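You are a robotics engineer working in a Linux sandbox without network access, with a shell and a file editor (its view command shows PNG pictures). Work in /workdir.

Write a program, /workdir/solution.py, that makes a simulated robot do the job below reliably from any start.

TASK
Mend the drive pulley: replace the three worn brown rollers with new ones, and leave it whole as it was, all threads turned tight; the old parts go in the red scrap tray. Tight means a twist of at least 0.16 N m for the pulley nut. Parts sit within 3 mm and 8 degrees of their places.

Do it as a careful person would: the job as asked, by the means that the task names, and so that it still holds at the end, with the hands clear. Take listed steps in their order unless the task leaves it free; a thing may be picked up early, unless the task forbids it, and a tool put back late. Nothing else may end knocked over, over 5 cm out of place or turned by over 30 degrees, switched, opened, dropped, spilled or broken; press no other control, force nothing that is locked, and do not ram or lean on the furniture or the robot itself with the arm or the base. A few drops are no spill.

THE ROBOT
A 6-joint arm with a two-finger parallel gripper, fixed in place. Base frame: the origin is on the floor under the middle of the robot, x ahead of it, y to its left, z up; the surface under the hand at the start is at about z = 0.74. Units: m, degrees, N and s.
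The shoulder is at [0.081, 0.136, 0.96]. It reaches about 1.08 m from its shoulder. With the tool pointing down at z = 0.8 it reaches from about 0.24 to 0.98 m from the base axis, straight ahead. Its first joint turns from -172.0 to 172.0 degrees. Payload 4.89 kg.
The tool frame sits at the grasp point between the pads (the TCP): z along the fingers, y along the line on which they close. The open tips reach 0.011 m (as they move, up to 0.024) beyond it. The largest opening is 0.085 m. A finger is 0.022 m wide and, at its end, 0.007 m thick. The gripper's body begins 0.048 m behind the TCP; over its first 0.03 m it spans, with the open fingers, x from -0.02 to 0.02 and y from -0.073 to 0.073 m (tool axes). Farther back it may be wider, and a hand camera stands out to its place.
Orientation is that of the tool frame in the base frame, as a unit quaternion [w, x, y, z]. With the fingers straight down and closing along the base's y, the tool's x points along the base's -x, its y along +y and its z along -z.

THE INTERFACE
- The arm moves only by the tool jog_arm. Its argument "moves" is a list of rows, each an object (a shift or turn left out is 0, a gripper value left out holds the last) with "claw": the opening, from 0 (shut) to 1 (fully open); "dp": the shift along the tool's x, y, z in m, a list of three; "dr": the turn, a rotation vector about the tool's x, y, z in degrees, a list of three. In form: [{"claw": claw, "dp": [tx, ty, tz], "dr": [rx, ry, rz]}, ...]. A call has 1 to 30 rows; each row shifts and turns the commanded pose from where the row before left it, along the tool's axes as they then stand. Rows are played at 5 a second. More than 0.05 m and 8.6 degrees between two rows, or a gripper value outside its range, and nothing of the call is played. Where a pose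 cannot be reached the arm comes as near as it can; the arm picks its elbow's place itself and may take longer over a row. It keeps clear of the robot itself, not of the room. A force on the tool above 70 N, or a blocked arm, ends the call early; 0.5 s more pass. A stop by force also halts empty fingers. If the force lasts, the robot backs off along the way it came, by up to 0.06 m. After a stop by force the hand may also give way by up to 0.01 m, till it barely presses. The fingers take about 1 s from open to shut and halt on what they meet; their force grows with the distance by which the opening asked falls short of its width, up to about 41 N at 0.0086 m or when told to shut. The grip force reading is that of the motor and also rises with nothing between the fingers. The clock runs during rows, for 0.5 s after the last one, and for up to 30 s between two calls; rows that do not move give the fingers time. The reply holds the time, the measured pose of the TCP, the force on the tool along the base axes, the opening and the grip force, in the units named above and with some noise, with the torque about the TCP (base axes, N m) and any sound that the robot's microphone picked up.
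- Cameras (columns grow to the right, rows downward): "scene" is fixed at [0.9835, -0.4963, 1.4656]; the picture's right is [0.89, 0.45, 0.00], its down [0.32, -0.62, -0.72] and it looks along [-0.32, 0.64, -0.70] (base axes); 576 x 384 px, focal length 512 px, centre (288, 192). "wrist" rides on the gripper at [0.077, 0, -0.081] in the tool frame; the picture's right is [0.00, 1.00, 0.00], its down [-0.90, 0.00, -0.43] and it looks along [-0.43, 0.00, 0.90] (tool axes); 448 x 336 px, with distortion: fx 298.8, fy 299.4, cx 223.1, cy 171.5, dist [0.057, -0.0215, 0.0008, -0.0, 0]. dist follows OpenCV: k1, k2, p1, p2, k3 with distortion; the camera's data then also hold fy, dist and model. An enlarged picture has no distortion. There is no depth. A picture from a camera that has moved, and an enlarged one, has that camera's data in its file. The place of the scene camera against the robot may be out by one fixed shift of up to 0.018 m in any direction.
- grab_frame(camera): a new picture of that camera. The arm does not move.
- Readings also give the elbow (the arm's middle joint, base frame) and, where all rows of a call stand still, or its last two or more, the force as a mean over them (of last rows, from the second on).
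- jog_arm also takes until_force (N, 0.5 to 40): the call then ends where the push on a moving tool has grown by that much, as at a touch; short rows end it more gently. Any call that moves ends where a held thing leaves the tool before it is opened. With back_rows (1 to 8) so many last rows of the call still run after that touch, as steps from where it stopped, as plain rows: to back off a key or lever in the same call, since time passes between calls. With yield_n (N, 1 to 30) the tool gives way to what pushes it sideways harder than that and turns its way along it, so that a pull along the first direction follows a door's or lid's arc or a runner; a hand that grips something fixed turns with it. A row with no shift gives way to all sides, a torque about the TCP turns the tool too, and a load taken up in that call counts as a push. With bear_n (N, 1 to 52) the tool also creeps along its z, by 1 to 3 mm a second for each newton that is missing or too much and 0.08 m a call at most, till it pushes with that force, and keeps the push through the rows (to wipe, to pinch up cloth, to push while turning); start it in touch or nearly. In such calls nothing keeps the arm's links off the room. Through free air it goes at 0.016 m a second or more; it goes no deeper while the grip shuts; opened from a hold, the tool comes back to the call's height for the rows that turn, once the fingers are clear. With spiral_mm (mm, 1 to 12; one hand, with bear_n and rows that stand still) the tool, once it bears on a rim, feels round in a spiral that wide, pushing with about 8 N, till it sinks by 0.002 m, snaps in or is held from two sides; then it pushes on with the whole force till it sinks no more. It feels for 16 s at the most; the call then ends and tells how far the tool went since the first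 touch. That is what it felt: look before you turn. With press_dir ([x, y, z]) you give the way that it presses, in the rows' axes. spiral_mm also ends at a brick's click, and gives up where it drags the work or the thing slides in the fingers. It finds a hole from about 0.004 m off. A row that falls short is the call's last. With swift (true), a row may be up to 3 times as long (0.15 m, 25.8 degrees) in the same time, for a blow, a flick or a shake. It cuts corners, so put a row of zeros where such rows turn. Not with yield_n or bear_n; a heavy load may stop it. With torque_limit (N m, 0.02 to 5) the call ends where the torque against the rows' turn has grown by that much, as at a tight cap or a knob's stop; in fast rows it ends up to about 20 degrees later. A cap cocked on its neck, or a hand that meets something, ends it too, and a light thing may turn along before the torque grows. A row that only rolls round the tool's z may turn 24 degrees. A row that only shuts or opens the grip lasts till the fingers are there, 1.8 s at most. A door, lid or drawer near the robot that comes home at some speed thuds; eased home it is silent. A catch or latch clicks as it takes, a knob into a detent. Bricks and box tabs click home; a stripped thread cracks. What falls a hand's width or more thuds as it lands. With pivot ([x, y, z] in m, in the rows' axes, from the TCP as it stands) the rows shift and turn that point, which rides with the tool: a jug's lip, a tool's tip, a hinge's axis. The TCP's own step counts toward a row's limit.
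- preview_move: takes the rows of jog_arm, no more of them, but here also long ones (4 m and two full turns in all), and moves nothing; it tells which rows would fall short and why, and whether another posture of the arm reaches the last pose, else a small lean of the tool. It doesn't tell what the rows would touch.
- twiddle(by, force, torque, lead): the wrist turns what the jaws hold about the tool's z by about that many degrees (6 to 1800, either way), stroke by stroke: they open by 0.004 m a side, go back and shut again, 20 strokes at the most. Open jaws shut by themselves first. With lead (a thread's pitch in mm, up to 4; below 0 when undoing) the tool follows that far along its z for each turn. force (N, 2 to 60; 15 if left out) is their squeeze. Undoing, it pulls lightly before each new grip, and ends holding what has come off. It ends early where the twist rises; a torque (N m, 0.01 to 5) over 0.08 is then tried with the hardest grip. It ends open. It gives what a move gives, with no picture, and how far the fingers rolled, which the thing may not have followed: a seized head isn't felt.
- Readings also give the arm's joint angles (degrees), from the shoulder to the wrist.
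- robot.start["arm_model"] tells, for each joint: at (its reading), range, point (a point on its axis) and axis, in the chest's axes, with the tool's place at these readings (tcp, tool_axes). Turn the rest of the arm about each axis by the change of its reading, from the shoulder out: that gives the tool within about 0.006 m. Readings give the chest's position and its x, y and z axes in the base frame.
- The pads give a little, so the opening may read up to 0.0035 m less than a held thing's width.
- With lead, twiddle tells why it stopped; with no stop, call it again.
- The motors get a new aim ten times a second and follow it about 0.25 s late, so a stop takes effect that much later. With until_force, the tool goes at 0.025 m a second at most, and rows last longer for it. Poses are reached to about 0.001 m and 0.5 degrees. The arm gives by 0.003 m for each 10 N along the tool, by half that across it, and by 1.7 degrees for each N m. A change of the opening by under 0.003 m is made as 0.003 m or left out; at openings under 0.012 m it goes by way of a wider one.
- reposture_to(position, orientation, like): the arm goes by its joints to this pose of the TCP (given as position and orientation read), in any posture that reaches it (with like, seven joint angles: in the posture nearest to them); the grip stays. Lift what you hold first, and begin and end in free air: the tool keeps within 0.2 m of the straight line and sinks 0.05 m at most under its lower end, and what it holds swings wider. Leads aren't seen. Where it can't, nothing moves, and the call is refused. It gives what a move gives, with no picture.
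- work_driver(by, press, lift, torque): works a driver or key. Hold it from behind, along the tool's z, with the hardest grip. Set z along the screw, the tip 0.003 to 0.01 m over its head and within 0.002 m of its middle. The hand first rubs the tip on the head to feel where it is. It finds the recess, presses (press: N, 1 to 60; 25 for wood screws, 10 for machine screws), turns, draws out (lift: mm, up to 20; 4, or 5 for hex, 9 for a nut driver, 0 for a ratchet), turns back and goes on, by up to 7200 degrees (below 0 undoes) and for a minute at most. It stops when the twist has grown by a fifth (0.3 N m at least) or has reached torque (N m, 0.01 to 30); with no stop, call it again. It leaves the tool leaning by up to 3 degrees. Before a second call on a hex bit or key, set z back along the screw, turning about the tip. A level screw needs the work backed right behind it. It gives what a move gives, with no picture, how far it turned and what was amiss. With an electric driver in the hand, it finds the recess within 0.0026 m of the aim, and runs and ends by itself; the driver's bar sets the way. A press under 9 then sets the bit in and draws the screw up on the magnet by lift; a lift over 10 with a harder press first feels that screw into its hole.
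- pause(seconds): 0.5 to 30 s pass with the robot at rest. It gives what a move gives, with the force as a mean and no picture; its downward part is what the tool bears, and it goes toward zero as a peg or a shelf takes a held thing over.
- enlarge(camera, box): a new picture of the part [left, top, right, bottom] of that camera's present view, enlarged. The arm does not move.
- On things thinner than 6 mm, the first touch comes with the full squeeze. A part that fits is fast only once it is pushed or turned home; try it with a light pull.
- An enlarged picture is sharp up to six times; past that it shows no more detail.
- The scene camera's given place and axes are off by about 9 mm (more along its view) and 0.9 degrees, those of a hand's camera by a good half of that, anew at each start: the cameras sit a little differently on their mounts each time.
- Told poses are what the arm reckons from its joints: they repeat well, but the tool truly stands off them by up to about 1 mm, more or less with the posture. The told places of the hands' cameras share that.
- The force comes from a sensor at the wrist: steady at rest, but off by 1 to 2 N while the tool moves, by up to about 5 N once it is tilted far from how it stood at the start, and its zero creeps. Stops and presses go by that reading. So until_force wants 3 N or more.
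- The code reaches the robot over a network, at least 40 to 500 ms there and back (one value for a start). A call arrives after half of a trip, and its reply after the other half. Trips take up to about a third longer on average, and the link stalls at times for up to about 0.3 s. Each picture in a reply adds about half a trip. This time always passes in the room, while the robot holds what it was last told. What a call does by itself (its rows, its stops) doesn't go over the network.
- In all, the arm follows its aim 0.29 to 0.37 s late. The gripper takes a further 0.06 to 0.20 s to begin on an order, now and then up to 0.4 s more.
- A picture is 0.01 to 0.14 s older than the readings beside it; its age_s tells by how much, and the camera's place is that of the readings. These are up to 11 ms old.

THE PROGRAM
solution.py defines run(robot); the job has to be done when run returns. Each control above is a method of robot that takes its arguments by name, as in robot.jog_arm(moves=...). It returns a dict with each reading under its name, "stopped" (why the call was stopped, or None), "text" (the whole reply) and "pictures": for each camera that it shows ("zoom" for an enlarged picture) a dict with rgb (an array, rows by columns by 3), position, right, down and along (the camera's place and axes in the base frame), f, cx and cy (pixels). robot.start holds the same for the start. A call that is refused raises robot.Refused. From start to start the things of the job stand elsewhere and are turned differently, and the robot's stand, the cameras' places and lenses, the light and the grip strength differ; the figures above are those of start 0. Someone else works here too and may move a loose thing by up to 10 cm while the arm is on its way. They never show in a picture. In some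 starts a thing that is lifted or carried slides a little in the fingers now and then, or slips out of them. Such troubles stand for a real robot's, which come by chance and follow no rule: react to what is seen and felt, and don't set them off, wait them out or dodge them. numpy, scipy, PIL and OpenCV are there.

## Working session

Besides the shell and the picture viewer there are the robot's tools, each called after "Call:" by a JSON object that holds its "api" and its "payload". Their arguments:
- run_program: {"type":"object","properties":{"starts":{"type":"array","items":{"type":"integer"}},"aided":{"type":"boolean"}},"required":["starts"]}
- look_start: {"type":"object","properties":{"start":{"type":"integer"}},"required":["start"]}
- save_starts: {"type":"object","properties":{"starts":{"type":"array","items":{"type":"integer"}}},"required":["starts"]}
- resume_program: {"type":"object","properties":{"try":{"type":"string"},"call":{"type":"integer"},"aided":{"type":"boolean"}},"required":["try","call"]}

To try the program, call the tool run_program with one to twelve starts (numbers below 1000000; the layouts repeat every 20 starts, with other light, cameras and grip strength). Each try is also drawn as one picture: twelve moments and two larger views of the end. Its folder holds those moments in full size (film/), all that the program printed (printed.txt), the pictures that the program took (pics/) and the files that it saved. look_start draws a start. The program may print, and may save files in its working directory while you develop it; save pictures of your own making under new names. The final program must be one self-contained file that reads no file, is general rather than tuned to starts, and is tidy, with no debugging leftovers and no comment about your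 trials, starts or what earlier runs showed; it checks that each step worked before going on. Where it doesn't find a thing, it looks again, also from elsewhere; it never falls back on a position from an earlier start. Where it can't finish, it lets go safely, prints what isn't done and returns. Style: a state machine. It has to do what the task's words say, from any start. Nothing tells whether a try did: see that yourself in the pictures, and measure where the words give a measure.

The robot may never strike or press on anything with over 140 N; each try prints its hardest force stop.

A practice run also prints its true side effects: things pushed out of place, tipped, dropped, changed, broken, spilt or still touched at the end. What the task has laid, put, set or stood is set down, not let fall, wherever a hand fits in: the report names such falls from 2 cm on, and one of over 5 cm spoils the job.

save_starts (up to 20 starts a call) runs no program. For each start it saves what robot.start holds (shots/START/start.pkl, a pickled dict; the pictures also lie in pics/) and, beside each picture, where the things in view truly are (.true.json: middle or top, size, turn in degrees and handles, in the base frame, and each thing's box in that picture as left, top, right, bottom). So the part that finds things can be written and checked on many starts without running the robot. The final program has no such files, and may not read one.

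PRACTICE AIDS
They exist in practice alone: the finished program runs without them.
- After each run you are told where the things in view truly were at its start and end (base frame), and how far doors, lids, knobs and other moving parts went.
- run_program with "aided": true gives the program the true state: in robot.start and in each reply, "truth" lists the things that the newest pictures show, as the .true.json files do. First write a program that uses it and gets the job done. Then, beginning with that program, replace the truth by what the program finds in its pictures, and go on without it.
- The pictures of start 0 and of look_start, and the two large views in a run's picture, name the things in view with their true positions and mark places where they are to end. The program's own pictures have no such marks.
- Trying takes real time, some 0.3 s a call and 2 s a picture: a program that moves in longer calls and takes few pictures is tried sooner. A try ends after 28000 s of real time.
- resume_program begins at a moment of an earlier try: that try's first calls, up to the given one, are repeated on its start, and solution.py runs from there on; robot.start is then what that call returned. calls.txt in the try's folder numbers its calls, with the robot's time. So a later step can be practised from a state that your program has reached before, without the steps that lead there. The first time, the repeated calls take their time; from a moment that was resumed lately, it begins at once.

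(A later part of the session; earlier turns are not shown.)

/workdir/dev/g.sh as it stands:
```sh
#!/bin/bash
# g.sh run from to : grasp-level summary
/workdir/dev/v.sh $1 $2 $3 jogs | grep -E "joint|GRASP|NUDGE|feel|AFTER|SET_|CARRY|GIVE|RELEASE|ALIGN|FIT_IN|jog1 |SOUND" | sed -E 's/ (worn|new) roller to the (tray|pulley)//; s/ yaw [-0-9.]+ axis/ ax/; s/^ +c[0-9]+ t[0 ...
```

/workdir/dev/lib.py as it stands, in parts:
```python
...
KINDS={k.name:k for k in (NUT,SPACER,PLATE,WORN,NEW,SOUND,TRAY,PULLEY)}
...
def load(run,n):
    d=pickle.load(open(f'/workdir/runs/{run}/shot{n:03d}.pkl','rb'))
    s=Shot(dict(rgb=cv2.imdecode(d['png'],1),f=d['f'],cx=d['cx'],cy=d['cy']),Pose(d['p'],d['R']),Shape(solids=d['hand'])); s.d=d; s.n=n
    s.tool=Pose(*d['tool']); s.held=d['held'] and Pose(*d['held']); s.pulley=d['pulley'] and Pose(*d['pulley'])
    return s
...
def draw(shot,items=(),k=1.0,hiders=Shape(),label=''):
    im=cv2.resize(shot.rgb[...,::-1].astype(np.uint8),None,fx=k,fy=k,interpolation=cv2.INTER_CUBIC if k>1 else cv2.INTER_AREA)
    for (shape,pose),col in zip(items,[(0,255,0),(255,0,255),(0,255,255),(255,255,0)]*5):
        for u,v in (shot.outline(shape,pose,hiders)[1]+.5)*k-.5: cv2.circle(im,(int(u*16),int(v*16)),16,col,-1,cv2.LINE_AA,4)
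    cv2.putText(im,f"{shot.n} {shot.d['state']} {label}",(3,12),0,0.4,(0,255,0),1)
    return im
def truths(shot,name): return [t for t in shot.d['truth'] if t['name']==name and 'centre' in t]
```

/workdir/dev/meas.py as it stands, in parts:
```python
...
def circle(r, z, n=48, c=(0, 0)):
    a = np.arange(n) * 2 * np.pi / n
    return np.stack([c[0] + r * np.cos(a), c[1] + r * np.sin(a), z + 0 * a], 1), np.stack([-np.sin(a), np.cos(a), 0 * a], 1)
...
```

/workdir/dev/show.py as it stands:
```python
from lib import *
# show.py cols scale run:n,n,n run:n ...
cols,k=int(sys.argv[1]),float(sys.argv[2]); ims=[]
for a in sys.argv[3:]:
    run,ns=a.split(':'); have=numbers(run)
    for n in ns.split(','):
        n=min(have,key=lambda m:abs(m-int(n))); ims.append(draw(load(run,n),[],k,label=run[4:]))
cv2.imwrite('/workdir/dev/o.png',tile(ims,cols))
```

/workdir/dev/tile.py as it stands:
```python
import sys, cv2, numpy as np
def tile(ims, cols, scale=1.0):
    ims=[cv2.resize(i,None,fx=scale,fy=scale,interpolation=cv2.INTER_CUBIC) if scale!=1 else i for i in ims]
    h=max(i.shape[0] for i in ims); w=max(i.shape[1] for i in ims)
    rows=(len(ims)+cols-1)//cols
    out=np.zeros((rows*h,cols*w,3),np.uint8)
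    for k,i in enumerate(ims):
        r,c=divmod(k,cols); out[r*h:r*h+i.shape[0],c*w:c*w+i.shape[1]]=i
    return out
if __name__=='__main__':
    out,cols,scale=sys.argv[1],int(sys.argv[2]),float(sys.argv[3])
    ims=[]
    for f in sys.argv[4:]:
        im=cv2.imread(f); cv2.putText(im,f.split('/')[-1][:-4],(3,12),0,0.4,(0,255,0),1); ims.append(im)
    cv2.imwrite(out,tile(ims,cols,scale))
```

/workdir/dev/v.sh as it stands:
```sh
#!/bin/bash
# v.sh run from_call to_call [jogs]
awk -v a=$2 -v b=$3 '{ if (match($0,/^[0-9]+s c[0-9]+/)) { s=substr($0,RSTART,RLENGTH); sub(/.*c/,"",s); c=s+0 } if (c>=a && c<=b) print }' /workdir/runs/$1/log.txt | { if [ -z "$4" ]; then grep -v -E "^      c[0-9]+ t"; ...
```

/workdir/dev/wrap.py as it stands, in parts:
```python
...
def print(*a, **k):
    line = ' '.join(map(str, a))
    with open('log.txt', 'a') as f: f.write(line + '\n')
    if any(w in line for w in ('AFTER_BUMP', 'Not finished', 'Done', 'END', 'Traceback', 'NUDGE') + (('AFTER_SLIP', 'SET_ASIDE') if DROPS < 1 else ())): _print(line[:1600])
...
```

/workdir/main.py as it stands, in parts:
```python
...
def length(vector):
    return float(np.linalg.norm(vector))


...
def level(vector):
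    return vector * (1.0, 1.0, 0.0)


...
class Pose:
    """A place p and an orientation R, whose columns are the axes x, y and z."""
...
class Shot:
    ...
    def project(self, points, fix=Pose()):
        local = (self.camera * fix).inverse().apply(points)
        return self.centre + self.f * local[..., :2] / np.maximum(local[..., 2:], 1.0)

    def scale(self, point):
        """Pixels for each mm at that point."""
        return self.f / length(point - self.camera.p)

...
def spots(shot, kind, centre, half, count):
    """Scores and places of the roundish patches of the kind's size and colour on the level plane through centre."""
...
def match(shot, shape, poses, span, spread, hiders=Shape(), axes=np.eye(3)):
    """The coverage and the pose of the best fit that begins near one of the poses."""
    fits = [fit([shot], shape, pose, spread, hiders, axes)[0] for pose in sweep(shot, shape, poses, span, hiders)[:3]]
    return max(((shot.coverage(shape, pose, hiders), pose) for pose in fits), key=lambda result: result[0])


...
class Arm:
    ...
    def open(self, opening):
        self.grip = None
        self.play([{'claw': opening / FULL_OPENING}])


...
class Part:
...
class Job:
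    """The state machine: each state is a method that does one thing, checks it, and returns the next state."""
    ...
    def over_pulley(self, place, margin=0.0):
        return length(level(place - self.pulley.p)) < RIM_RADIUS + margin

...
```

Call:
{"api": "run_program", "payload": {"starts": [210,211,212,213,214,215,216,217], "aided": true}}

```text
start 210: the program ran to its end; ended at 680 s after 323 calls; force stops 0; side effects: vr worn0 was dropped, not set down; picture: runs/035_start210/film.png
truly, at the start (base frame, m): new blue roller middle [0.56, -0.125, 0.756], turned 172.0 degrees; new blue roller middle [0.553, -0.169, 0.756], turned 172.0 degrees; new blue roller middle [0.547, -0.213, 0.756], turned 172.0 degrees; ramp plate middle [0.545, -0.37, 0.804], turned -90.0 degrees; spacer ring middle [0.545, -0.37, 0.817], turned -90.0 degrees; pulley nut middle [0.545, -0.37, 0.829], turned -90.0 degrees; red scrap tray top [0.564, -0.528, 0.744], turned -71.0 degrees; red scrap tray middle [0.564, -0.528, 0.754], turned -71.0 degrees
truly, at the end (base frame, m): new blue roller middle [0.56, -0.125, 0.756], turned 172.0 degrees; new blue roller middle [0.553, -0.169, 0.756], turned 172.0 degrees; new blue roller middle [0.547, -0.213, 0.756], turned 172.0 degrees; white roller middle [0.572, -0.385, 0.786], turned -30.0 degrees; white roller middle [0.545, -0.338, 0.786], turned 89.0 degrees; white roller middle [0.517, -0.384, 0.788], turned -150.0 degrees; ramp plate middle [0.707, -0.355, 0.747], turned -60.0 degrees; spacer ring middle [0.665, -0.475, 0.746], turned -85.0 degrees; pulley nut middle [0.486, -0.256, 0.746], turned 30.0 degrees; worn brown roller middle [0.546, -0.402, 0.788], turned -91.0 degrees; worn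 brown roller middle [0.537, -0.504, 0.754], turned -61.0 degrees; worn brown roller middle [0.57, -0.489, 0.754], turned 120.0 degrees; red scrap tray top [0.564, -0.528, 0.744], turned -71.0 degrees; red scrap tray middle [0.564, -0.528, 0.754], turned -71.0 degrees
189s c74 AFTER_SLIP pulley nut to the mat w 0.0 z 876.4 roll -28 F -0.7 T 0.01
230s c98 AFTER_SLIP spacer ring to the mat w 0.0 z 875.9 roll 12 F -0.5 T 0.01
362s c172 AFTER_SLIP worn roller to the tray w 0.0 z 909.4 roll 38 F -1.2 T 0.0
Not finished: too many tries at bringing the worn roller to the tray.
END t 680.3 bench 739.92 calls 323

start 211: the program ran to its end; ended at 799 s after 404 calls; force stops 0; side effects: none; picture: runs/035_start211/film.png
truly, at the start (base frame, m): new blue roller middle [0.535, -0.268, 0.756], turned -175.0 degrees; new blue roller middle [0.539, -0.312, 0.756], turned -175.0 degrees; new blue roller middle [0.543, -0.356, 0.756], turned -175.0 degrees; ramp plate middle [0.545, -0.47, 0.804], turned -90.0 degrees; spacer ring middle [0.545, -0.47, 0.817], turned -90.0 degrees; pulley nut middle [0.545, -0.47, 0.829], turned -90.0 degrees; red scrap tray top [0.53, -0.623, 0.744], turned -73.0 degrees; roller board middle [0.628, -0.304, 0.745], turned -85.0 degrees; brass thumb nut middle [0.628, -0.147, 0.764], turned -90.0 degrees; brass thumb nut middle [0.628, -0.097, 0.764], turned -90.0 degrees; yellow air inlet middle [0.721, -0.14, 0.766], turned -90.0 degrees; brass thumb nut middle [0.628, -0.047, 0.764], turned -90.0 degrees; nut board middle [0.673, -0.096, 0.748], turned -90.0 degrees; red scrap tray middle [0.53, -0.623, 0.754], turned -73.0 degrees; pressure gauge middle [0.721, -0.08, 0.77], turned -90.0 degrees; brass thumb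 nut middle [0.678, -0.047, 0.764], turned -90.0 degrees
truly, at the end (base frame, m): ramp plate middle [0.544, -0.47, 0.804], turned -90.0 degrees; spacer ring middle [0.545, -0.469, 0.817], turned -91.0 degrees; pulley nut middle [0.545, -0.47, 0.829], turned 72.0 degrees; worn brown roller middle [0.514, -0.627, 0.754], turned -60.0 degrees; worn brown roller middle [0.506, -0.598, 0.751], turned -140.0 degrees; worn brown roller middle [0.54, -0.588, 0.754], turned 120.0 degrees; red scrap tray top [0.531, -0.624, 0.744], turned -73.0 degrees; red scrap tray middle [0.531, -0.624, 0.754], turned -73.0 degrees; roller board middle [0.628, -0.304, 0.745], turned -85.0 degrees
185s c74 AFTER_SLIP pulley nut to the mat w 0.0 z 795.1 roll 5 F -0.3 T -0.01
282s c132 AFTER_SLIP worn roller to the tray w 0.0 z 906.0 roll -3 F -0.8 T 0.0
369s c177 AFTER_SLIP worn roller to the tray w 0.0 z 876.7 roll -1 F -0.7 T 0.0
486s c242 AFTER_SLIP new roller to the pulley w 0.0 z 876.7 roll 126 F -0.8 T 0.03
664s c340 AFTER_SLIP pulley nut to the pulley w 0.0 z 877.6 roll -22 F -1.0 T -0.02
Done: the worn rollers are in the tray, the new ones are in, and the pulley nut is tight.
END t 798.9 bench 739.92 calls 404

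start 212: the program ran to its end; ended at 655 s after 336 calls; force stops 0; side effects: none; picture: runs/035_start212/film.png
truly, at the start (base frame, m): new blue roller middle [0.629, 0.225, 0.756], turned -115.0 degrees; new blue roller middle [0.669, 0.206, 0.756], turned -115.0 degrees; new blue roller middle [0.709, 0.188, 0.756], turned -115.0 degrees; ramp plate middle [0.682, 0.088, 0.804], turned -45.0 degrees; spacer ring middle [0.682, 0.088, 0.817], turned -45.0 degrees; pulley nut middle [0.682, 0.088, 0.829], turned -45.0 degrees; red scrap tray top [0.799, -0.05, 0.744], turned -11.0 degrees; brass thumb nut middle [0.442, 0.446, 0.764], turned -45.0 degrees; brass thumb nut middle [0.477, 0.482, 0.764], turned -45.0 degrees; pressure gauge middle [0.531, 0.489, 0.77], turned -45.0 degrees; brass thumb nut middle [0.477, 0.411, 0.764], turned -45.0 degrees; brass thumb nut middle [0.513, 0.375, 0.764], turned -45.0 degrees; nut board middle [0.508, 0.443, 0.748], turned -45.0 degrees; yellow air inlet middle [0.573, 0.446, 0.766], turned -45.0 degrees; small lapped valve middle [0.24, 0.713, 0.78], turned -45.0 degrees; blue test plate middle [0.612, 0.551, 0.754], turned -45.0 degrees
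truly, at the end (base frame, m): ramp plate middle [0.682, 0.088, 0.804], turned -45.0 degrees; spacer ring middle [0.682, 0.088, 0.817], turned -32.0 degrees; pulley nut middle [0.682, 0.088, 0.829], turned 115.0 degrees; worn brown roller middle [0.763, -0.061, 0.754], turned -29.0 degrees; worn brown roller middle [0.769, -0.024, 0.754], turned -30.0 degrees; worn brown roller middle [0.794, -0.065, 0.754], turned 149.0 degrees; red scrap tray top [0.799, -0.05, 0.744], turned -11.0 degrees; red scrap tray middle [0.799, -0.05, 0.754], turned -11.0 degrees; roller board middle [0.706, 0.288, 0.745], turned -25.0 degrees
258s c120 AFTER_SLIP worn roller to the tray w 0.0 z 851.4 roll 14 F 0.0 T 0.01
370s c182 AFTER_SLIP new roller to the pulley w 0.0 z 817.3 roll -58 F 0.1 T -0.01
417s c210 AFTER_SLIP new roller to the pulley w 0.0 z 857.4 roll -56 F -0.2 T -0.01
Done: the worn rollers are in the tray, the new ones are in, and the pulley nut is tight.
END t 655.2 bench 738.92 calls 336

start 213: the program ran to its end; ended at 732 s after 363 calls; force stops 0; side effects: none; picture: runs/035_start213/film.png
truly, at the start (base frame, m): new blue roller middle [0.673, -0.225, 0.756], turned 179.0 degrees; new blue roller middle [0.672, -0.269, 0.756], turned 179.0 degrees; new blue roller middle [0.671, -0.313, 0.756], turned 179.0 degrees; ramp plate middle [0.695, -0.42, 0.804], turned -90.0 degrees; spacer ring middle [0.695, -0.42, 0.817], turned -90.0 degrees; pulley nut middle [0.695, -0.42, 0.829], turned -90.0 degrees; worn brown roller middle [0.668, -0.404, 0.786], turned 150.0 degrees; red scrap tray top [0.749, -0.621, 0.744], turned -108.0 degrees; brass thumb nut middle [0.778, -0.097, 0.764], turned -90.0 degrees; roller board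 middle [0.762, -0.271, 0.745], turned -91.0 degrees; brass thumb nut middle [0.778, -0.047, 0.764], turned -90.0 degrees; brass thumb nut middle [0.778, 0.003, 0.764], turned -90.0 degrees
truly, at the end (base frame, m): ramp plate middle [0.695, -0.42, 0.804], turned -91.0 degrees; spacer ring middle [0.695, -0.42, 0.817], turned -92.0 degrees; pulley nut middle [0.695, -0.42, 0.829], turned 128.0 degrees; worn brown roller middle [0.742, -0.589, 0.754], turned -60.0 degrees; worn brown roller middle [0.767, -0.608, 0.754], turned -24.0 degrees; worn brown roller middle [0.732, -0.619, 0.754], turned 90.0 degrees; red scrap tray top [0.749, -0.621, 0.744], turned -108.0 degrees; red scrap tray middle [0.749, -0.621, 0.754], turned -108.0 degrees; roller board middle [0.762, -0.272, 0.745], turned -91.0 degrees
362s c168 AFTER_SLIP new roller to the pulley w 0.0 z 876.7 roll -43 F -0.1 T 0.0
514s c255 AFTER_SLIP ramp plate to the pulley w 0.0 z 833.9 roll 6 F -1.3 T -0.02
563s c281 AFTER_SLIP spacer ring to the pulley w 0.0 z 812.2 roll -13 F -1.0 T -0.02
Done: the worn rollers are in the tray, the new ones are in, and the pulley nut is tight.
END t 732.1 bench 739.52 calls 363

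start 214: the program ran to its end; ended at 671 s after 374 calls; force stops 0; side effects: none; picture: runs/035_start214/film.png
truly, at the start (base frame, m): new blue roller middle [0.565, -0.166, 0.756], turned 175.0 degrees; new blue roller middle [0.561, -0.21, 0.756], turned 175.0 degrees; new blue roller middle [0.558, -0.254, 0.756], turned 175.0 degrees; ramp plate middle [0.545, -0.42, 0.804], turned -90.0 degrees; spacer ring middle [0.545, -0.42, 0.817], turned -90.0 degrees; pulley nut middle [0.545, -0.42, 0.829], turned -90.0 degrees; red scrap tray top [0.574, -0.612, 0.744], turned -68.0 degrees; brass thumb nut middle [0.628, -0.097, 0.764], turned -90.0 degrees; brass thumb nut middle [0.628, -0.047, 0.764], turned -90.0 degrees; brass thumb nut middle [0.628, 0.003, 0.764], turned -90.0 degrees; roller board middle [0.651, -0.217, 0.745], turned -95.0 degrees; brass thumb nut middle [0.678, 0.003, 0.764], turned -90.0 degrees; nut board middle [0.673, -0.046, 0.748], turned -90.0 degrees; pressure gauge middle [0.721, -0.03, 0.77], turned -90.0 degrees; yellow air inlet middle [0.721, -0.09, 0.766], turned -90.0 degrees
truly, at the end (base frame, m): ramp plate middle [0.545, -0.42, 0.804], turned -90.0 degrees; spacer ring middle [0.545, -0.419, 0.817], turned -91.0 degrees; pulley nut middle [0.545, -0.42, 0.829], turned 73.0 degrees; worn brown roller middle [0.557, -0.62, 0.754], turned -60.0 degrees; worn brown roller middle [0.544, -0.588, 0.754], turned -60.0 degrees; worn brown roller middle [0.577, -0.575, 0.754], turned 120.0 degrees; red scrap tray top [0.574, -0.612, 0.744], turned -68.0 degrees; red scrap tray middle [0.574, -0.612, 0.754], turned -68.0 degrees
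246s c121 AFTER_SLIP worn roller to the tray w 0.0 z 874.6 roll -0 F -0.5 T 0.0
311s c162 AFTER_SLIP worn roller to the tray w 0.0 z 905.3 roll 35 F -0.5 T -0.01
422s c233 AFTER_SLIP new roller to the pulley w 0.0 z 836.5 roll -31 F -1.1 T -0.01
496s c281 AFTER_SLIP ramp plate to the pulley w 0.0 z 812.0 roll -13 F -1.0 T -0.01
Done: the worn rollers are in the tray, the new ones are in, and the pulley nut is tight.
END t 670.7 bench 739.02 calls 374

start 215: the program ran to its end; ended at 674 s after 354 calls; force stops 0; side effects: none; picture: runs/035_start215/film.png
truly, at the start (base frame, m): new blue roller middle [0.575, 0.29, 0.756], turned -123.0 degrees; new blue roller middle [0.612, 0.266, 0.756], turned -123.0 degrees; new blue roller middle [0.649, 0.243, 0.756], turned -123.0 degrees; ramp plate middle [0.753, 0.159, 0.804], turned -45.0 degrees; spacer ring middle [0.753, 0.159, 0.817], turned -45.0 degrees; pulley nut middle [0.753, 0.159, 0.829], turned -45.0 degrees; red scrap tray top [0.695, 0.05, 0.744], turned -36.0 degrees; red scrap tray middle [0.695, 0.05, 0.754], turned -36.0 degrees; roller board middle [0.661, 0.342, 0.745], turned -33.0 degrees; brass thumb nut middle [0.583, 0.446, 0.764], turned -45.0 degrees; brass thumb nut middle [0.548, 0.482, 0.764], turned -45.0 degrees
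truly, at the end (base frame, m): ramp plate middle [0.753, 0.159, 0.804], turned -45.0 degrees; spacer ring middle [0.752, 0.159, 0.817], turned -61.0 degrees; pulley nut middle [0.753, 0.159, 0.829], turned 175.0 degrees; worn brown roller middle [0.661, 0.054, 0.754], turned 0.0 degrees; worn brown roller middle [0.682, 0.085, 0.754], turned 30.0 degrees; worn brown roller middle [0.705, 0.065, 0.754], turned 150.0 degrees; red scrap tray top [0.695, 0.05, 0.744], turned -36.0 degrees; red scrap tray middle [0.695, 0.05, 0.754], turned -36.0 degrees; roller board middle [0.661, 0.342, 0.745], turned -33.0 degrees
224s c101 AFTER_SLIP ramp plate to the mat w 0.0 z 876.0 roll -4 F 0.5 T 0.01
324s c160 AFTER_SLIP worn roller to the tray w 0.0 z 937.1 roll -13 F 0.6 T -0.01
406s c208 AFTER_SLIP new roller to the pulley w 0.0 z 858.9 roll -43 F 0.5 T 0.0
519s c276 AFTER_SLIP spacer ring to the pulley w 0.0 z 855.6 roll 13 F -0.5 T -0.01
Done: the worn rollers are in the tray, the new ones are in, and the pulley nut is tight.
END t 673.8 bench 740.32 calls 354

start 216: the program ran to its end; ended at 861 s after 410 calls; force stops 0; side effects: none; picture: runs/035_start216/film.png
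truly, at the start (base frame, m): new blue roller middle [0.554, -0.337, 0.756], turned -149.0 degrees; new blue roller middle [0.577, -0.375, 0.756], turned -149.0 degrees; new blue roller middle [0.6, -0.412, 0.756], turned -149.0 degrees; ramp plate middle [0.495, -0.47, 0.804], turned -90.0 degrees; spacer ring middle [0.495, -0.47, 0.817], turned -90.0 degrees; pulley nut middle [0.495, -0.47, 0.829], turned -90.0 degrees; red scrap tray top [0.554, -0.613, 0.744], turned -56.0 degrees; red scrap tray middle [0.554, -0.613, 0.754], turned -56.0 degrees; roller board middle [0.654, -0.328, 0.745], turned -59.0 degrees; brass thumb nut middle [0.578, -0.147, 0.764], turned -90.0 degrees
truly, at the end (base frame, m): ramp plate middle [0.495, -0.47, 0.804], turned -91.0 degrees; spacer ring middle [0.495, -0.469, 0.817], turned -92.0 degrees; pulley nut middle [0.495, -0.47, 0.829], turned 67.0 degrees; worn brown roller middle [0.541, -0.626, 0.754], turned -60.0 degrees; worn brown roller middle [0.522, -0.597, 0.754], turned -60.0 degrees; worn brown roller middle [0.553, -0.579, 0.754], turned 120.0 degrees; red scrap tray top [0.554, -0.613, 0.744], turned -56.0 degrees; red scrap tray middle [0.554, -0.613, 0.754], turned -56.0 degrees; roller board middle [0.654, -0.328, 0.745], turned -59.0 degrees; drive pulley leaflet middle [0.952, -0.515, 0.873], turned -103.0 degrees
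193s c74 AFTER_SLIP pulley nut to the mat w 0.0 z 856.4 roll -8 F 0.7 T 0.01
238s c99 AFTER_SLIP spacer ring to the mat w 0.0 z 875.8 roll 6 F 0.4 T 0.0
280s c123 AFTER_SLIP ramp plate to the mat w 0.0 z 875.2 roll 10 F 0.1 T 0.01
341s c154 AFTER_SLIP worn roller to the tray w 0.0 z 906.2 roll -2 F -0.1 T 0.0
496s c234 AFTER_SLIP new roller to the pulley w 0.0 z 876.7 roll -47 F 0.3 T 0.0
586s c284 AFTER_SLIP new roller to the pulley w 0.0 z 857.1 roll 11 F -1.4 T -0.05
Done: the worn rollers are in the tray, the new ones are in, and the pulley nut is tight.
END t 860.6 bench 740.22 calls 410

start 217: the program ran to its end; ended at 673 s after 361 calls; force stops 0; side effects: none; picture: runs/035_start217/film.png
truly, at the start (base frame, m): new blue roller middle [0.782, -0.417, 0.756], turned -176.0 degrees; new blue roller middle [0.785, -0.461, 0.756], turned -176.0 degrees; new blue roller middle [0.788, -0.504, 0.756], turned -176.0 degrees; ramp plate middle [0.695, -0.52, 0.804], turned -90.0 degrees; spacer ring middle [0.695, -0.52, 0.817], turned -90.0 degrees; pulley nut middle [0.695, -0.52, 0.829], turned -90.0 degrees; red scrap tray top [0.764, -0.68, 0.744], turned -105.0 degrees
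truly, at the end (base frame, m): ramp plate middle [0.694, -0.519, 0.804], turned -90.0 degrees; spacer ring middle [0.695, -0.519, 0.817], turned -74.0 degrees; pulley nut middle [0.695, -0.52, 0.829], turned -109.0 degrees; worn brown roller middle [0.755, -0.646, 0.754], turned -60.0 degrees; worn brown roller middle [0.759, -0.728, 0.754], turned 79.0 degrees; worn brown roller middle [0.74, -0.709, 0.754], turned 121.0 degrees; red scrap tray top [0.764, -0.68, 0.744], turned -105.0 degrees; red scrap tray middle [0.764, -0.68, 0.754], turned -105.0 degrees; roller board middle [0.874, -0.454, 0.745], turned -86.0 degrees
193s c87 AFTER_SLIP spacer ring to the mat w 0.0 z 793.8 roll 11 F 0.3 T -0.01
207s c97 AFTER_SLIP spacer ring to the mat w 0.0 z 851.8 roll 11 F -0.7 T -0.01
306s c160 AFTER_SLIP worn roller to the tray w 0.0 z 910.9 roll 1 F 0.6 T 0.02
477s c263 AFTER_SLIP ramp plate to the pulley w 0.0 z 833.7 roll -11 F -0.6 T -0.02
Done: the worn rollers are in the tray, the new ones are in, and the pulley nut is tight.
END t 673.1 bench 739.42 calls 361
```

```bash
cd /workdir; dev/g.sh 035_start210 160 330 | cut -c1-200
```

```text
349s c165 GRASP w 18.1 z 860.1 roll 38 | feel left None | w 14.8
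356s c168 CARRY w 14.8 z 808.1 roll 38 | w 0.0
362s c172 AFTER_SLIP w 0.0 z 909.4 roll 38
 joint at[530.6 -660.1 745.7] ax[-0.02 1.00 0.06] no truth cov 0.45
 joint at[534.4 -661.1 743.7] ax[0.00 1.00 -0.04] no truth cov 0.44
 joint at[532.8 -661.2 752.5] ax[-0.00 -1.00 0.01] no truth cov 0.56
436s c216 GRASP w 18.1 z 806.4 roll -64 | feel left None | w 0.0 | w 18.1 | w 18.1
 joint at[535.8 -660.1 750.8] ax[-0.00 1.00 0.03] no truth cov 0.57
462s c228 GRASP w 18.4 z 805.2 roll -64 | feel hold cost 200 room 25.7 w 15.2 depth 1.5 | feel left None | w 0.0 | w 18.1 | w 18.1
 joint at[533.9 -662.8 747.4] ax[0.00 1.00 -0.01] no truth cov 0.48
 joint at[533.8 -661.1 746.3] ax[0.01 1.00 -0.05] no truth cov 0.44
 joint at[535.7 -660.6 749.6] ax[0.00 -1.00 0.05] no truth cov 0.56
519s c254 GRASP w 18.1 z 803.5 roll -58 | feel hold cost 200 room 22.3 w 15.2 depth 1.5 | feel left None | w 0.0 | w 18.1 | w 18.1
 joint at[534.8 -662.1 740.9] ax[0.01 1.00 -0.06] no truth cov 0.55
545s c267 GRASP w 18.4 z 811.5 roll -66 | feel hold cost 310 room 29.6 w 20.0 depth 1.5 | feel left 0.3 | w 0.0 | w 28.9 | w 28.9
 joint at[534.0 -662.9 738.7] ax[-0.03 -0.98 0.21] no truth cov 0.48
 joint at[566.7 -660.5 755.6] ax[0.01 1.00 0.04] no truth cov 0.50
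 joint at[555.1 -661.6 743.3] ax[-0.01 -1.00 0.01] no truth cov 0.56
609s c295 GRASP w 18.1 z 810.4 roll -64 | w 18.1 | feel left None | w 0.0 | w 18.1 | w 18.1
 joint at[528.1 -660.4 748.8] ax[0.02 -1.00 -0.05] no truth cov 0.32
 joint at[532.0 -660.9 748.6] ax[0.01 1.00 -0.06] no truth cov 0.54
 joint at[532.1 -662.3 742.3] ax[-0.04 -1.00 0.06] no truth cov 0.53
673s c322 GIVE_UP w 18.1 z 810.5 roll -66
```

```bash
cd /workdir; dev/v.sh 035_start210 168 202 jogs | cut -c1-160 | head -60; python3 dev/show.py 3 0.9 035_start210:170,174,176,190,200,216
```

```text
356s c168 CARRY worn roller to the tray w 14.8 z 808.1 roll 38
      c169 t357.0 jog3 p[545.2 -398.8 879.1] j7 38.5 F[-0.5 -0.7 -0.7] Tz 0.01 w 14.8 
      c171 t360.7 jog13 p[547.2 -419.8 909.5] j7 38.4 F[-0.3 0.1 -1.2] Tz 0.01 w 0.0 SIMULATED drop at row 3 of 13
      c172 t361.7 jog1 p[547.2 -419.8 909.4] j7 38.4 F[-0.3 -0.1 -1.2] Tz 0.0 w 0.0 
362s c172 AFTER_SLIP worn roller to the tray w 0.0 z 909.4 roll 38
362s c172 LOCATE worn roller to the tray w 0.0 z 909.4 roll 38
      c173 t364.2 jog8 p[503.4 -442.9 875.7] j7 99.7 F[-0.7 0.3 -0.2] Tz 0.02 w 84.7 
    s174 worn roller cov 0.00 at[544.3 -412.6 749.9] yaw 88.9 axis[1.00 -0.02 -0.00] err[-1.7 -10.6 -38.1] yaw -91 tilt 126
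    s175 worn roller cov 0.57 at[543.8 -400.7 785.9] yaw 91.3 axis[1.00 0.02 0.00] err[-2.2 1.3 -2.1] yaw -91 tilt 126
    s175 worn roller cov 0.49 at[547.0 -401.0 795.8] yaw 100.8 axis[-0.19 0.98 0.01] err[1.0 1.0 7.8] yaw -91 tilt 126
    s175 worn roller cov 0.52 at[547.3 -401.2 796.1] yaw -81.8 axis[-0.14 0.99 -0.00] err[1.3 0.8 8.1] yaw -91 tilt 126
    s175 worn roller cov 0.65 at[547.9 -402.3 797.6] yaw 179.9 axis[-0.77 -0.09 0.63] err[1.9 -0.3 9.6] yaw -91 tilt 126
    s175 worn roller cov 0.65 at[548.0 -402.3 798.3] yaw 179.7 axis[-0.78 -0.10 0.61] err[2.0 -0.3 10.3] yaw -91 tilt 126
      c176 t369.3 jog12 p[509.2 -369.5 1060.1] j7 0.6 F[0.1 -0.5 -0.7] Tz 0.01 w 84.7 
      c178 t372.1 jog7 p[517.8 -411.6 1059.7] j7 99.9 F[-0.1 0.0 -0.6] Tz 0.01 w 84.7 
    s180 worn roller cov 0.51 at[544.2 -399.9 785.9] yaw 89.4 axis[1.00 -0.01 0.00] err[-1.8 2.1 -2.1] yaw -91 tilt 126
    s180 worn roller cov 0.56 at[546.5 -398.3 795.9] yaw -75.0 axis[-0.25 0.97 -0.01] err[0.5 3.7 7.9] yaw -91 tilt 126
    s180 worn roller cov 0.56 at[546.5 -398.6 795.7] yaw -74.7 axis[-0.26 0.97 -0.02] err[0.5 3.4 7.7] yaw -91 tilt 126
    s180 worn roller cov 0.60 at[547.5 -395.4 801.4] yaw 90.0 axis[0.00 0.96 0.28] err[1.5 6.6 13.4] yaw -91 tilt 126
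    s180 worn roller cov 0.62 at[549.1 -395.1 804.2] yaw 90.0 axis[0.03 0.96 0.27] err[3.1 6.9 16.2] yaw -91 tilt 126
      c181 t376.1 jog6 p[545.0 -561.0 1060.2] j7 99.9 F[0.0 0.4 -0.7] Tz 0.02 w 84.7 
    s183 worn roller cov 0.38 at[548.2 -586.0 749.9] yaw 106.2 axis[-0.28 0.96 0.01] no truth
    s183 worn roller cov 0.45 at[545.2 -585.1 752.3] yaw -150.0 axis[-0.82 -0.49 0.29] no truth
    s183 worn roller cov 0.44 at[545.7 -586.1 752.3] yaw -150.0 axis[-0.83 -0.48 0.30] no truth
    s184 worn roller cov 0.24 at[573.8 -577.0 749.9] yaw -59.8 axis[-0.50 0.86 -0.00] no truth
    s184 worn roller cov 0.30 at[574.6 -581.8 751.8] yaw -60.4 axis[0.41 -0.81 0.42] no truth
      c185 t380.6 jog4 p[563.2 -480.9 1060.3] j7 100.2 F[-0.4 -0.2 0.1] Tz 0.02 w 84.7 
    s187 worn roller cov 0.45 at[588.9 -470.2 749.9] yaw 14.5 axis[0.97 0.25 0.01] err[18.9 18.8 -4.1] yaw 120 tilt 90
    s187 worn roller cov 0.34 at[590.6 -469.2 749.9] yaw 17.3 axis[0.95 0.30 0.01] err[20.6 19.8 -4.1] yaw 120 tilt 90
    s187 worn roller cov 0.44 at[584.9 -464.0 749.8] yaw 90.0 axis[-0.01 0.94 0.34] err[14.9 25.0 -4.2] yaw 120 tilt 90
    s187 worn roller cov 0.45 at[584.5 -463.6 752.0] yaw 90.0 axis[0.03 0.94 0.35] err[14.5 25.4 -2.0] yaw 120 tilt 90
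      c188 t384.4 jog7 p[507.9 -369.2 1059.5] j7 -0.1 F[0.2 0.0 -0.5] Tz 0.0 w 84.7 
      c190 t388.6 jog7 p[518.0 -411.7 1059.6] j7 99.9 F[0.4 0.8 -0.2] Tz 0.02 w 84.7 
    s192 worn roller cov 0.54 at[544.4 -400.0 785.9] yaw 89.5 axis[1.00 -0.01 0.00] err[-1.6 2.0 -2.1] yaw -91 tilt 126
    s192 worn roller cov 0.64 at[546.9 -398.5 795.7] yaw 105.7 axis[-0.27 0.96 0.00] err[0.9 3.5 7.7] yaw -91 tilt 126
    s192 worn roller cov 0.61 at[546.9 -398.6 795.5] yaw 106.0 axis[-0.28 0.96 0.01] err[0.9 3.4 7.5] yaw -91 tilt 126
    s192 worn roller cov 0.63 at[547.7 -395.5 801.4] yaw 90.0 axis[-0.01 0.96 0.28] err[1.7 6.5 13.4] yaw -91 tilt 126
    s192 worn roller cov 0.52 at[547.8 -395.3 802.6] yaw 89.9 axis[-0.01 0.97 0.25] err[1.8 6.7 14.6] yaw -91 tilt 126
      c193 t393.2 jog8 p[540.5 -657.7 1059.8] j7 100.2 F[0.1 0.5 -0.3] Tz 0.02 w 84.7 
    s195 worn roller cov 0.63 at[536.6 -659.7 750.1] yaw 89.2 axis[0.01 1.00 0.01] no truth
    s195 worn roller cov 0.63 at[536.6 -659.7 750.3] yaw 89.3 axis[0.01 1.00 0.01] no truth
    s195 worn roller cov 0.68 at[539.6 -659.3 763.2] yaw -91.1 axis[0.02 -0.99 0.10] no truth
    s195 worn roller cov 0.79 at[539.9 -658.9 770.0] yaw -91.4 axis[0.01 -1.00 0.08] no truth
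    s196 worn roller cov 0.63 at[557.7 -659.7 750.2] yaw 89.6 axis[0.01 1.00 0.01] no truth
    s196 worn roller cov 0.61 at[557.8 -659.7 750.5] yaw 89.6 axis[0.01 1.00 0.01] no truth
    s196 worn roller cov 0.78 at[560.2 -659.2 764.8] yaw -90.8 axis[0.02 -1.00 0.09] no truth
    s196 worn roller cov 0.81 at[561.0 -658.8 769.6] yaw -91.1 axis[0.01 -1.00 0.08] no truth
      c197 t399.3 jog9 p[490.8 -673.8 876.6] j7 99.9 F[0.3 -0.2 -0.4] Tz 0.01 w 84.7 
    s198 worn roller cov 0.38 at[537.5 -660.8 770.0] yaw -92.3 axis[-0.01 -1.00 0.08] no truth
    s199 worn roller cov 0.62 at[566.7 -660.2 753.0] yaw 89.9 axis[0.00 1.00 0.01] no truth
    s199 worn roller cov 0.58 at[568.1 -660.1 754.1] yaw 90.0 axis[-0.00 1.00 0.02] no truth
    s199 worn roller cov 0.63 at[566.7 -660.1 755.3] yaw 89.7 axis[-0.00 1.00 0.02] no truth
    s199 worn roller cov 0.58 at[568.0 -660.1 754.9] yaw 89.7 axis[-0.00 1.00 0.02] no truth
    s200 worn roller cov 0.75 at[536.0 -660.2 752.1] yaw 90.1 axis[-0.00 1.00 0.01] no truth
    s200 worn roller cov 0.76 at[536.0 -660.1 753.1] yaw 90.1 axis[-0.00 1.00 0.02] no truth
    s200 worn roller cov 0.76 at[536.1 -661.0 753.8] yaw -90.0 axis[-0.00 -1.00 0.08] no truth
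    s200 worn roller cov 0.75 at[536.1 -660.9 754.1] yaw -90.0 axis[-0.00 -1.00 0.08] no truth
399s c200 APPROACH worn roller to the tray w 84.7 z 876.6 roll 100
      c201 t406.4 jog13 p[536.1 -660.9 805.4] j7 -63.7 F[-0.3 -0.3 -0.6] Tz 0.02 w 17.7 
    joint at[530.6 -660.1 745.7] yaw 90.4 axis[-0.02 1.00 0.06] no truth cov 0.45
```

View /workdir/dev/o.png

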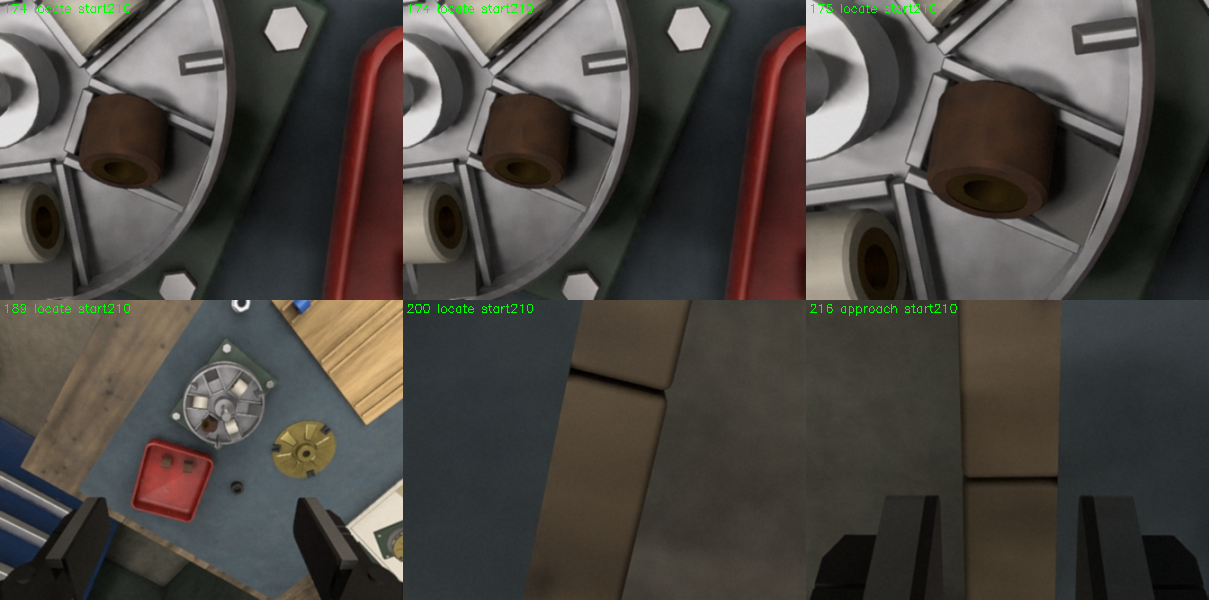

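```bash
cd /workdir/dev; nproc; cat > t10.py <<'E'
from lib import *
import re
from multiprocessing import Pool
cv2.setNumThreads(1)
NAME={'worn roller':'worn brown roller','new roller':'new blue roller'}
def cases():
    for f in sorted(glob.glob('/workdir/runs/0[23]*/log.txt')):
        run=f.split('/')[3]
        if int(run[:3])<25 or run[:3] in('030','031','033'): continue
        state=None; seen={}
        for l in open(f):
            m=re.match(r'\d+s c(\d+) (\w+) ?(.*?)( to the|  w)',l)
            if m: state,name=m.group(2),m.group(3)
            m=re.match(r'    s(\d+) (.*?) cov (\S+) at\[(.*?)\] d\[(.*?)\]',l)
            if m and state=='LOCATE' and m.group(2)==name and name!='ramp plate':
                seen.setdefault(int(m.group(1)),[]).append((float(m.group(3)),np.array(m.group(4).split(),float)))
        for n,v in seen.items():
            if len(v)>1: yield run,n,v
def setup(c):
    run,n,v=c; s=load(run,n); kind=KINDS[s.d['step'].split(' to the ')[0]]
    job=Job.__new__(Job); job.pulley=s.pulley; job.bench=s.pulley.p[2]; job.parts=[Part(KINDS[a],q and Pose(*q)) for a,q in s.d['parts']]
    return s,kind,job
def label(c):
    try: s,kind,job=setup(c)
    except Exception: return None
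    p=max(c[2],key=lambda t:t[0])[1]
    T=[np.array(t['centre'])*1e3 for t in truths(s,NAME.get(kind.name,kind.name))]
    T=[(length(s.project(t)-s.project(p))/s.scale(p),t) for t in T]
    d,t=min(T,key=lambda x:x[0]) if T else (99,None)
    sp=[a for a,q in spots(s,kind,p+Z*3,14,3) if length(level(q-p))<10]
    return dict(c=c,kind=kind.name,true=t if d<8 else None,d=d,cov=max(x for x,_ in c[2]),p=p,score=max(sp,default=0),scale=s.scale(p),inside=job.over_pulley(p))
if __name__=='__main__':
    with Pool(3) as pool: R=[r for r in pool.map(label,list(cases())) if r]
    pickle.dump(R,open('t10.pkl','wb'))
    for k in sorted({r['kind'] for r in R}):
        for tr in True,False:
            A=[r for r in R if r['kind']==k and (r['true'] is not None)==tr]
            if A: print(k,tr,len(A),'cov',np.percentile([r['cov'] for r in A],[0,2,10,50,90,98,100]).round(2),'score',np.percentile([r['score'] for r in A],[0,2,10,50,90,98,100]).round(3))
E
python3 t10.py
```

```text
2
new roller True 239 cov [0.59 0.79 0.82 0.94 1.   1.   1.  ] score [0.031 0.053 0.076 0.209 0.248 0.293 0.351]
new roller False 5 cov [0.47 0.47 0.47 0.48 0.54 0.56 0.56] score [0.    0.004 0.018 0.057 0.133 0.152 0.157]
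pulley nut True 3 cov [0.86 0.86 0.87 0.93 0.98 0.99 0.99] score [0.131 0.133 0.139 0.171 0.271 0.291 0.295]
pulley nut False 2 cov [0.05 0.06 0.08 0.18 0.28 0.3  0.31] score [0.045 0.049 0.065 0.145 0.225 0.241 0.245]
spacer ring True 12 cov [0.75 0.75 0.76 0.95 1.   1.   1.  ] score [0.135 0.135 0.139 0.24  0.346 0.372 0.378]
spacer ring False 6 cov [0.09 0.1  0.12 0.26 0.54 0.71 0.75] score [0.038 0.038 0.04  0.056 0.133 0.173 0.183]
worn roller True 145 cov [0.21 0.6  0.68 0.81 0.9  0.97 1.  ] score [0.015 0.021 0.04  0.101 0.238 0.293 0.326]
worn roller False 112 cov [0.03 0.1  0.31 0.76 0.94 0.98 0.98] score [0.    0.    0.    0.032 0.11  0.23  0.274]
```

```bash
cd /workdir/dev; python3 - <<'E'
from lib import *
R=pickle.load(open('t10.pkl','rb'))
F=[r for r in R if r['true'] is None and r['cov']>0.62]
print(len(F)); import collections
print(collections.Counter((r['c'][0],r['kind'][:4],bool(r['inside']),tuple((r['p'][:2]/40).round())) for r in F))
seen=set(); ims=[]
for r in F:
    k=(r['c'][0],tuple((r['p'][:2]/25).round()))
    if k in seen: continue
    seen.add(k); s=load(*r['c'][:2]); im=draw(s,[],0.45,label=f"{r['cov']:.2f} {r['score']:.2f} d{r['d']:.0f}"); u,v=s.project(r['p'])*0.45; cv2.circle(im,(int(u),int(v)),3,(0,255,0),-1); ims.append(im)
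cv2.imwrite('o.png',tile(ims,6))
print('low true'); 
for r in R:
    if r['true'] is not None and r['cov']<0.7: print(r['c'][:2],r['kind'],r['cov'],round(r['score'],2),r['inside'],(r['p']-r['true']).round(1))
E
```

```text
69
Counter({('035_start210', 'worn', False, (np.float64(13.0), np.float64(-17.0))): 14, ('035_start210', 'worn', False, (np.float64(14.0), np.float64(-17.0))): 10, ('029_start122', 'worn', True, (np.float64(14.0), np.float64(-13.0))): 8, ('029_start122', 'worn', True, (np.float64(14.0), np.float64(-14.0))): 5, ('029_start122', 'worn', True, (np.float64(14.0), np.float64(-15.0))): 2, ('029_start124', 'worn', True, (np.float64(17.0), np.float64(-15.0))): 2, ('029_start125', 'worn', True, (np.float64(14.0), np.float64(-10.0))): 2, ('032_start121', 'worn', False, (np.float64(16.0), np.float64(-20.0))): 2, ('032_start121', 'worn', False, (np.float64(19.0), np.float64(-9.0))): 2, ('032_start121', 'worn', False, (np.float64(19.0), np.float64(-11.0))): 2, ('025_start38', 'worn', True, (np.float64(2.0), np.float64(-20.0))): 1, ('027_start117', 'spac', False, (np.float64(16.0), np.float64(-12.0))): 1, ('029_start122', 'worn', True, (np.float64(15.0), np.float64(-14.0))): 1, ('029_start122', 'worn', True, (np.float64(13.0), np.float64(-14.0))): 1, ('029_start124', 'worn', True, (np.float64(15.0), np.float64(-15.0))): 1, ('029_start124', 'worn', True, (np.float64(16.0), np.float64(-13.0))): 1, ('029_start125', 'worn', True, (np.float64(14.0), np.float64(-8.0))): 1, ('029_start125', 'worn', True, (np.float64(13.0), np.float64(-10.0))): 1, ('032_start121', 'worn', False, (np.float64(17.0), np.float64(-20.0))): 1, ('032_start121', 'worn', False, (np.float64(18.0), np.float64(-20.0))): 1, ('032_start121', 'worn', False, (np.float64(19.0), np.float64(-8.0))): 1, ('032_start122',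 'worn', True, (np.float64(14.0), np.float64(-13.0))): 1, ('032_start122', 'worn', True, (np.float64(14.0), np.float64(-14.0))): 1, ('032_start124', 'worn', True, (np.float64(17.0), np.float64(-15.0))): 1, ('032_start125', 'worn', True, (np.float64(13.0), np.float64(-10.0))): 1, ('032_start125', 'worn', True, (np.float64(14.0), np.float64(-10.0))): 1, ('035_start210', 'worn', False, (np.float64(13.0), np.float64(-16.0))): 1, ('035_start210', 'worn', False, (np.float64(14.0), np.float64(-16.0))): 1, ('035_start214', 'worn', True, (np.float64(14.0), np.float64(-10.0))): 1, ('035_start214', 'worn', True, (np.float64(13.0), np.float64(-11.0))): 1})
low true
('025_start1', 191) worn roller 0.68 0.14 False [ 3.9 -1.8 -2.6]
('028_start71937', 126) worn roller 0.29 0.03 False [ 10.9  -6.8 -48.5]
('028_start71937', 130) worn roller 0.46 0.02 False [ -0.7  -9.5 -46.1]
('028_start71937', 142) worn roller 0.21 0.02 True [ -2.6  -5.3 -48.5]
('029_start120', 154) worn roller 0.68 0.09 False [ 2.6  0.6 -4.5]
('029_start120', 166) worn roller 0.69 0.09 False [-0.4 -0.4  2.1]
('029_start120', 184) worn roller 0.68 0.09 False [-0.5 -0.4  2.2]
('029_start120', 190) worn roller 0.69 0.09 False [ 0.1 -1.2 -3.1]
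('029_start120', 208) worn roller 0.69 0.1 False [ 1.3 -1.4  2.8]
('029_start120', 214) worn roller 0.69 0.09 False [ 0.  -0.7  1.2]
('029_start122', 186) worn roller 0.64 0.15 True [1.5 0.9 6.3]
('029_start122', 204) worn roller 0.64 0.16 True [1.6 1.4 6.6]
('029_start122', 210) worn roller 0.64 0.13 True [1.3 1.7 5. ]
('029_start123', 174) worn roller 0.65 0.15 True [1.6 3.6 7.9]
('029_start123', 187) worn roller 0.66 0.14 True [-1.6  2.5  7.5]
('029_start123', 197) worn roller 0.64 0.12 True [-1.5  5.4  9.6]
('029_start125', 178) worn roller 0.69 0.17 True [-8.7 -0.2  7.3]
('032_start123', 232) worn roller 0.62 0.11 True [-1.3 -2.4  9.8]
('032_start125', 227) new roller 0.59 0.05 True [7.5 1.5 8. ]
('035_start210', 175) worn roller 0.65 0.2 True [ 1.9 -0.3  9.6]
('035_start210', 180) worn roller 0.62 0.29 True [ 3.1  6.9 16.2]
('035_start210', 192) worn roller 0.64 0.28 True [0.9 3.5 7.7]
('035_start211', 245) new roller 0.67 0.14 True [0.5 0.1 1.6]
```

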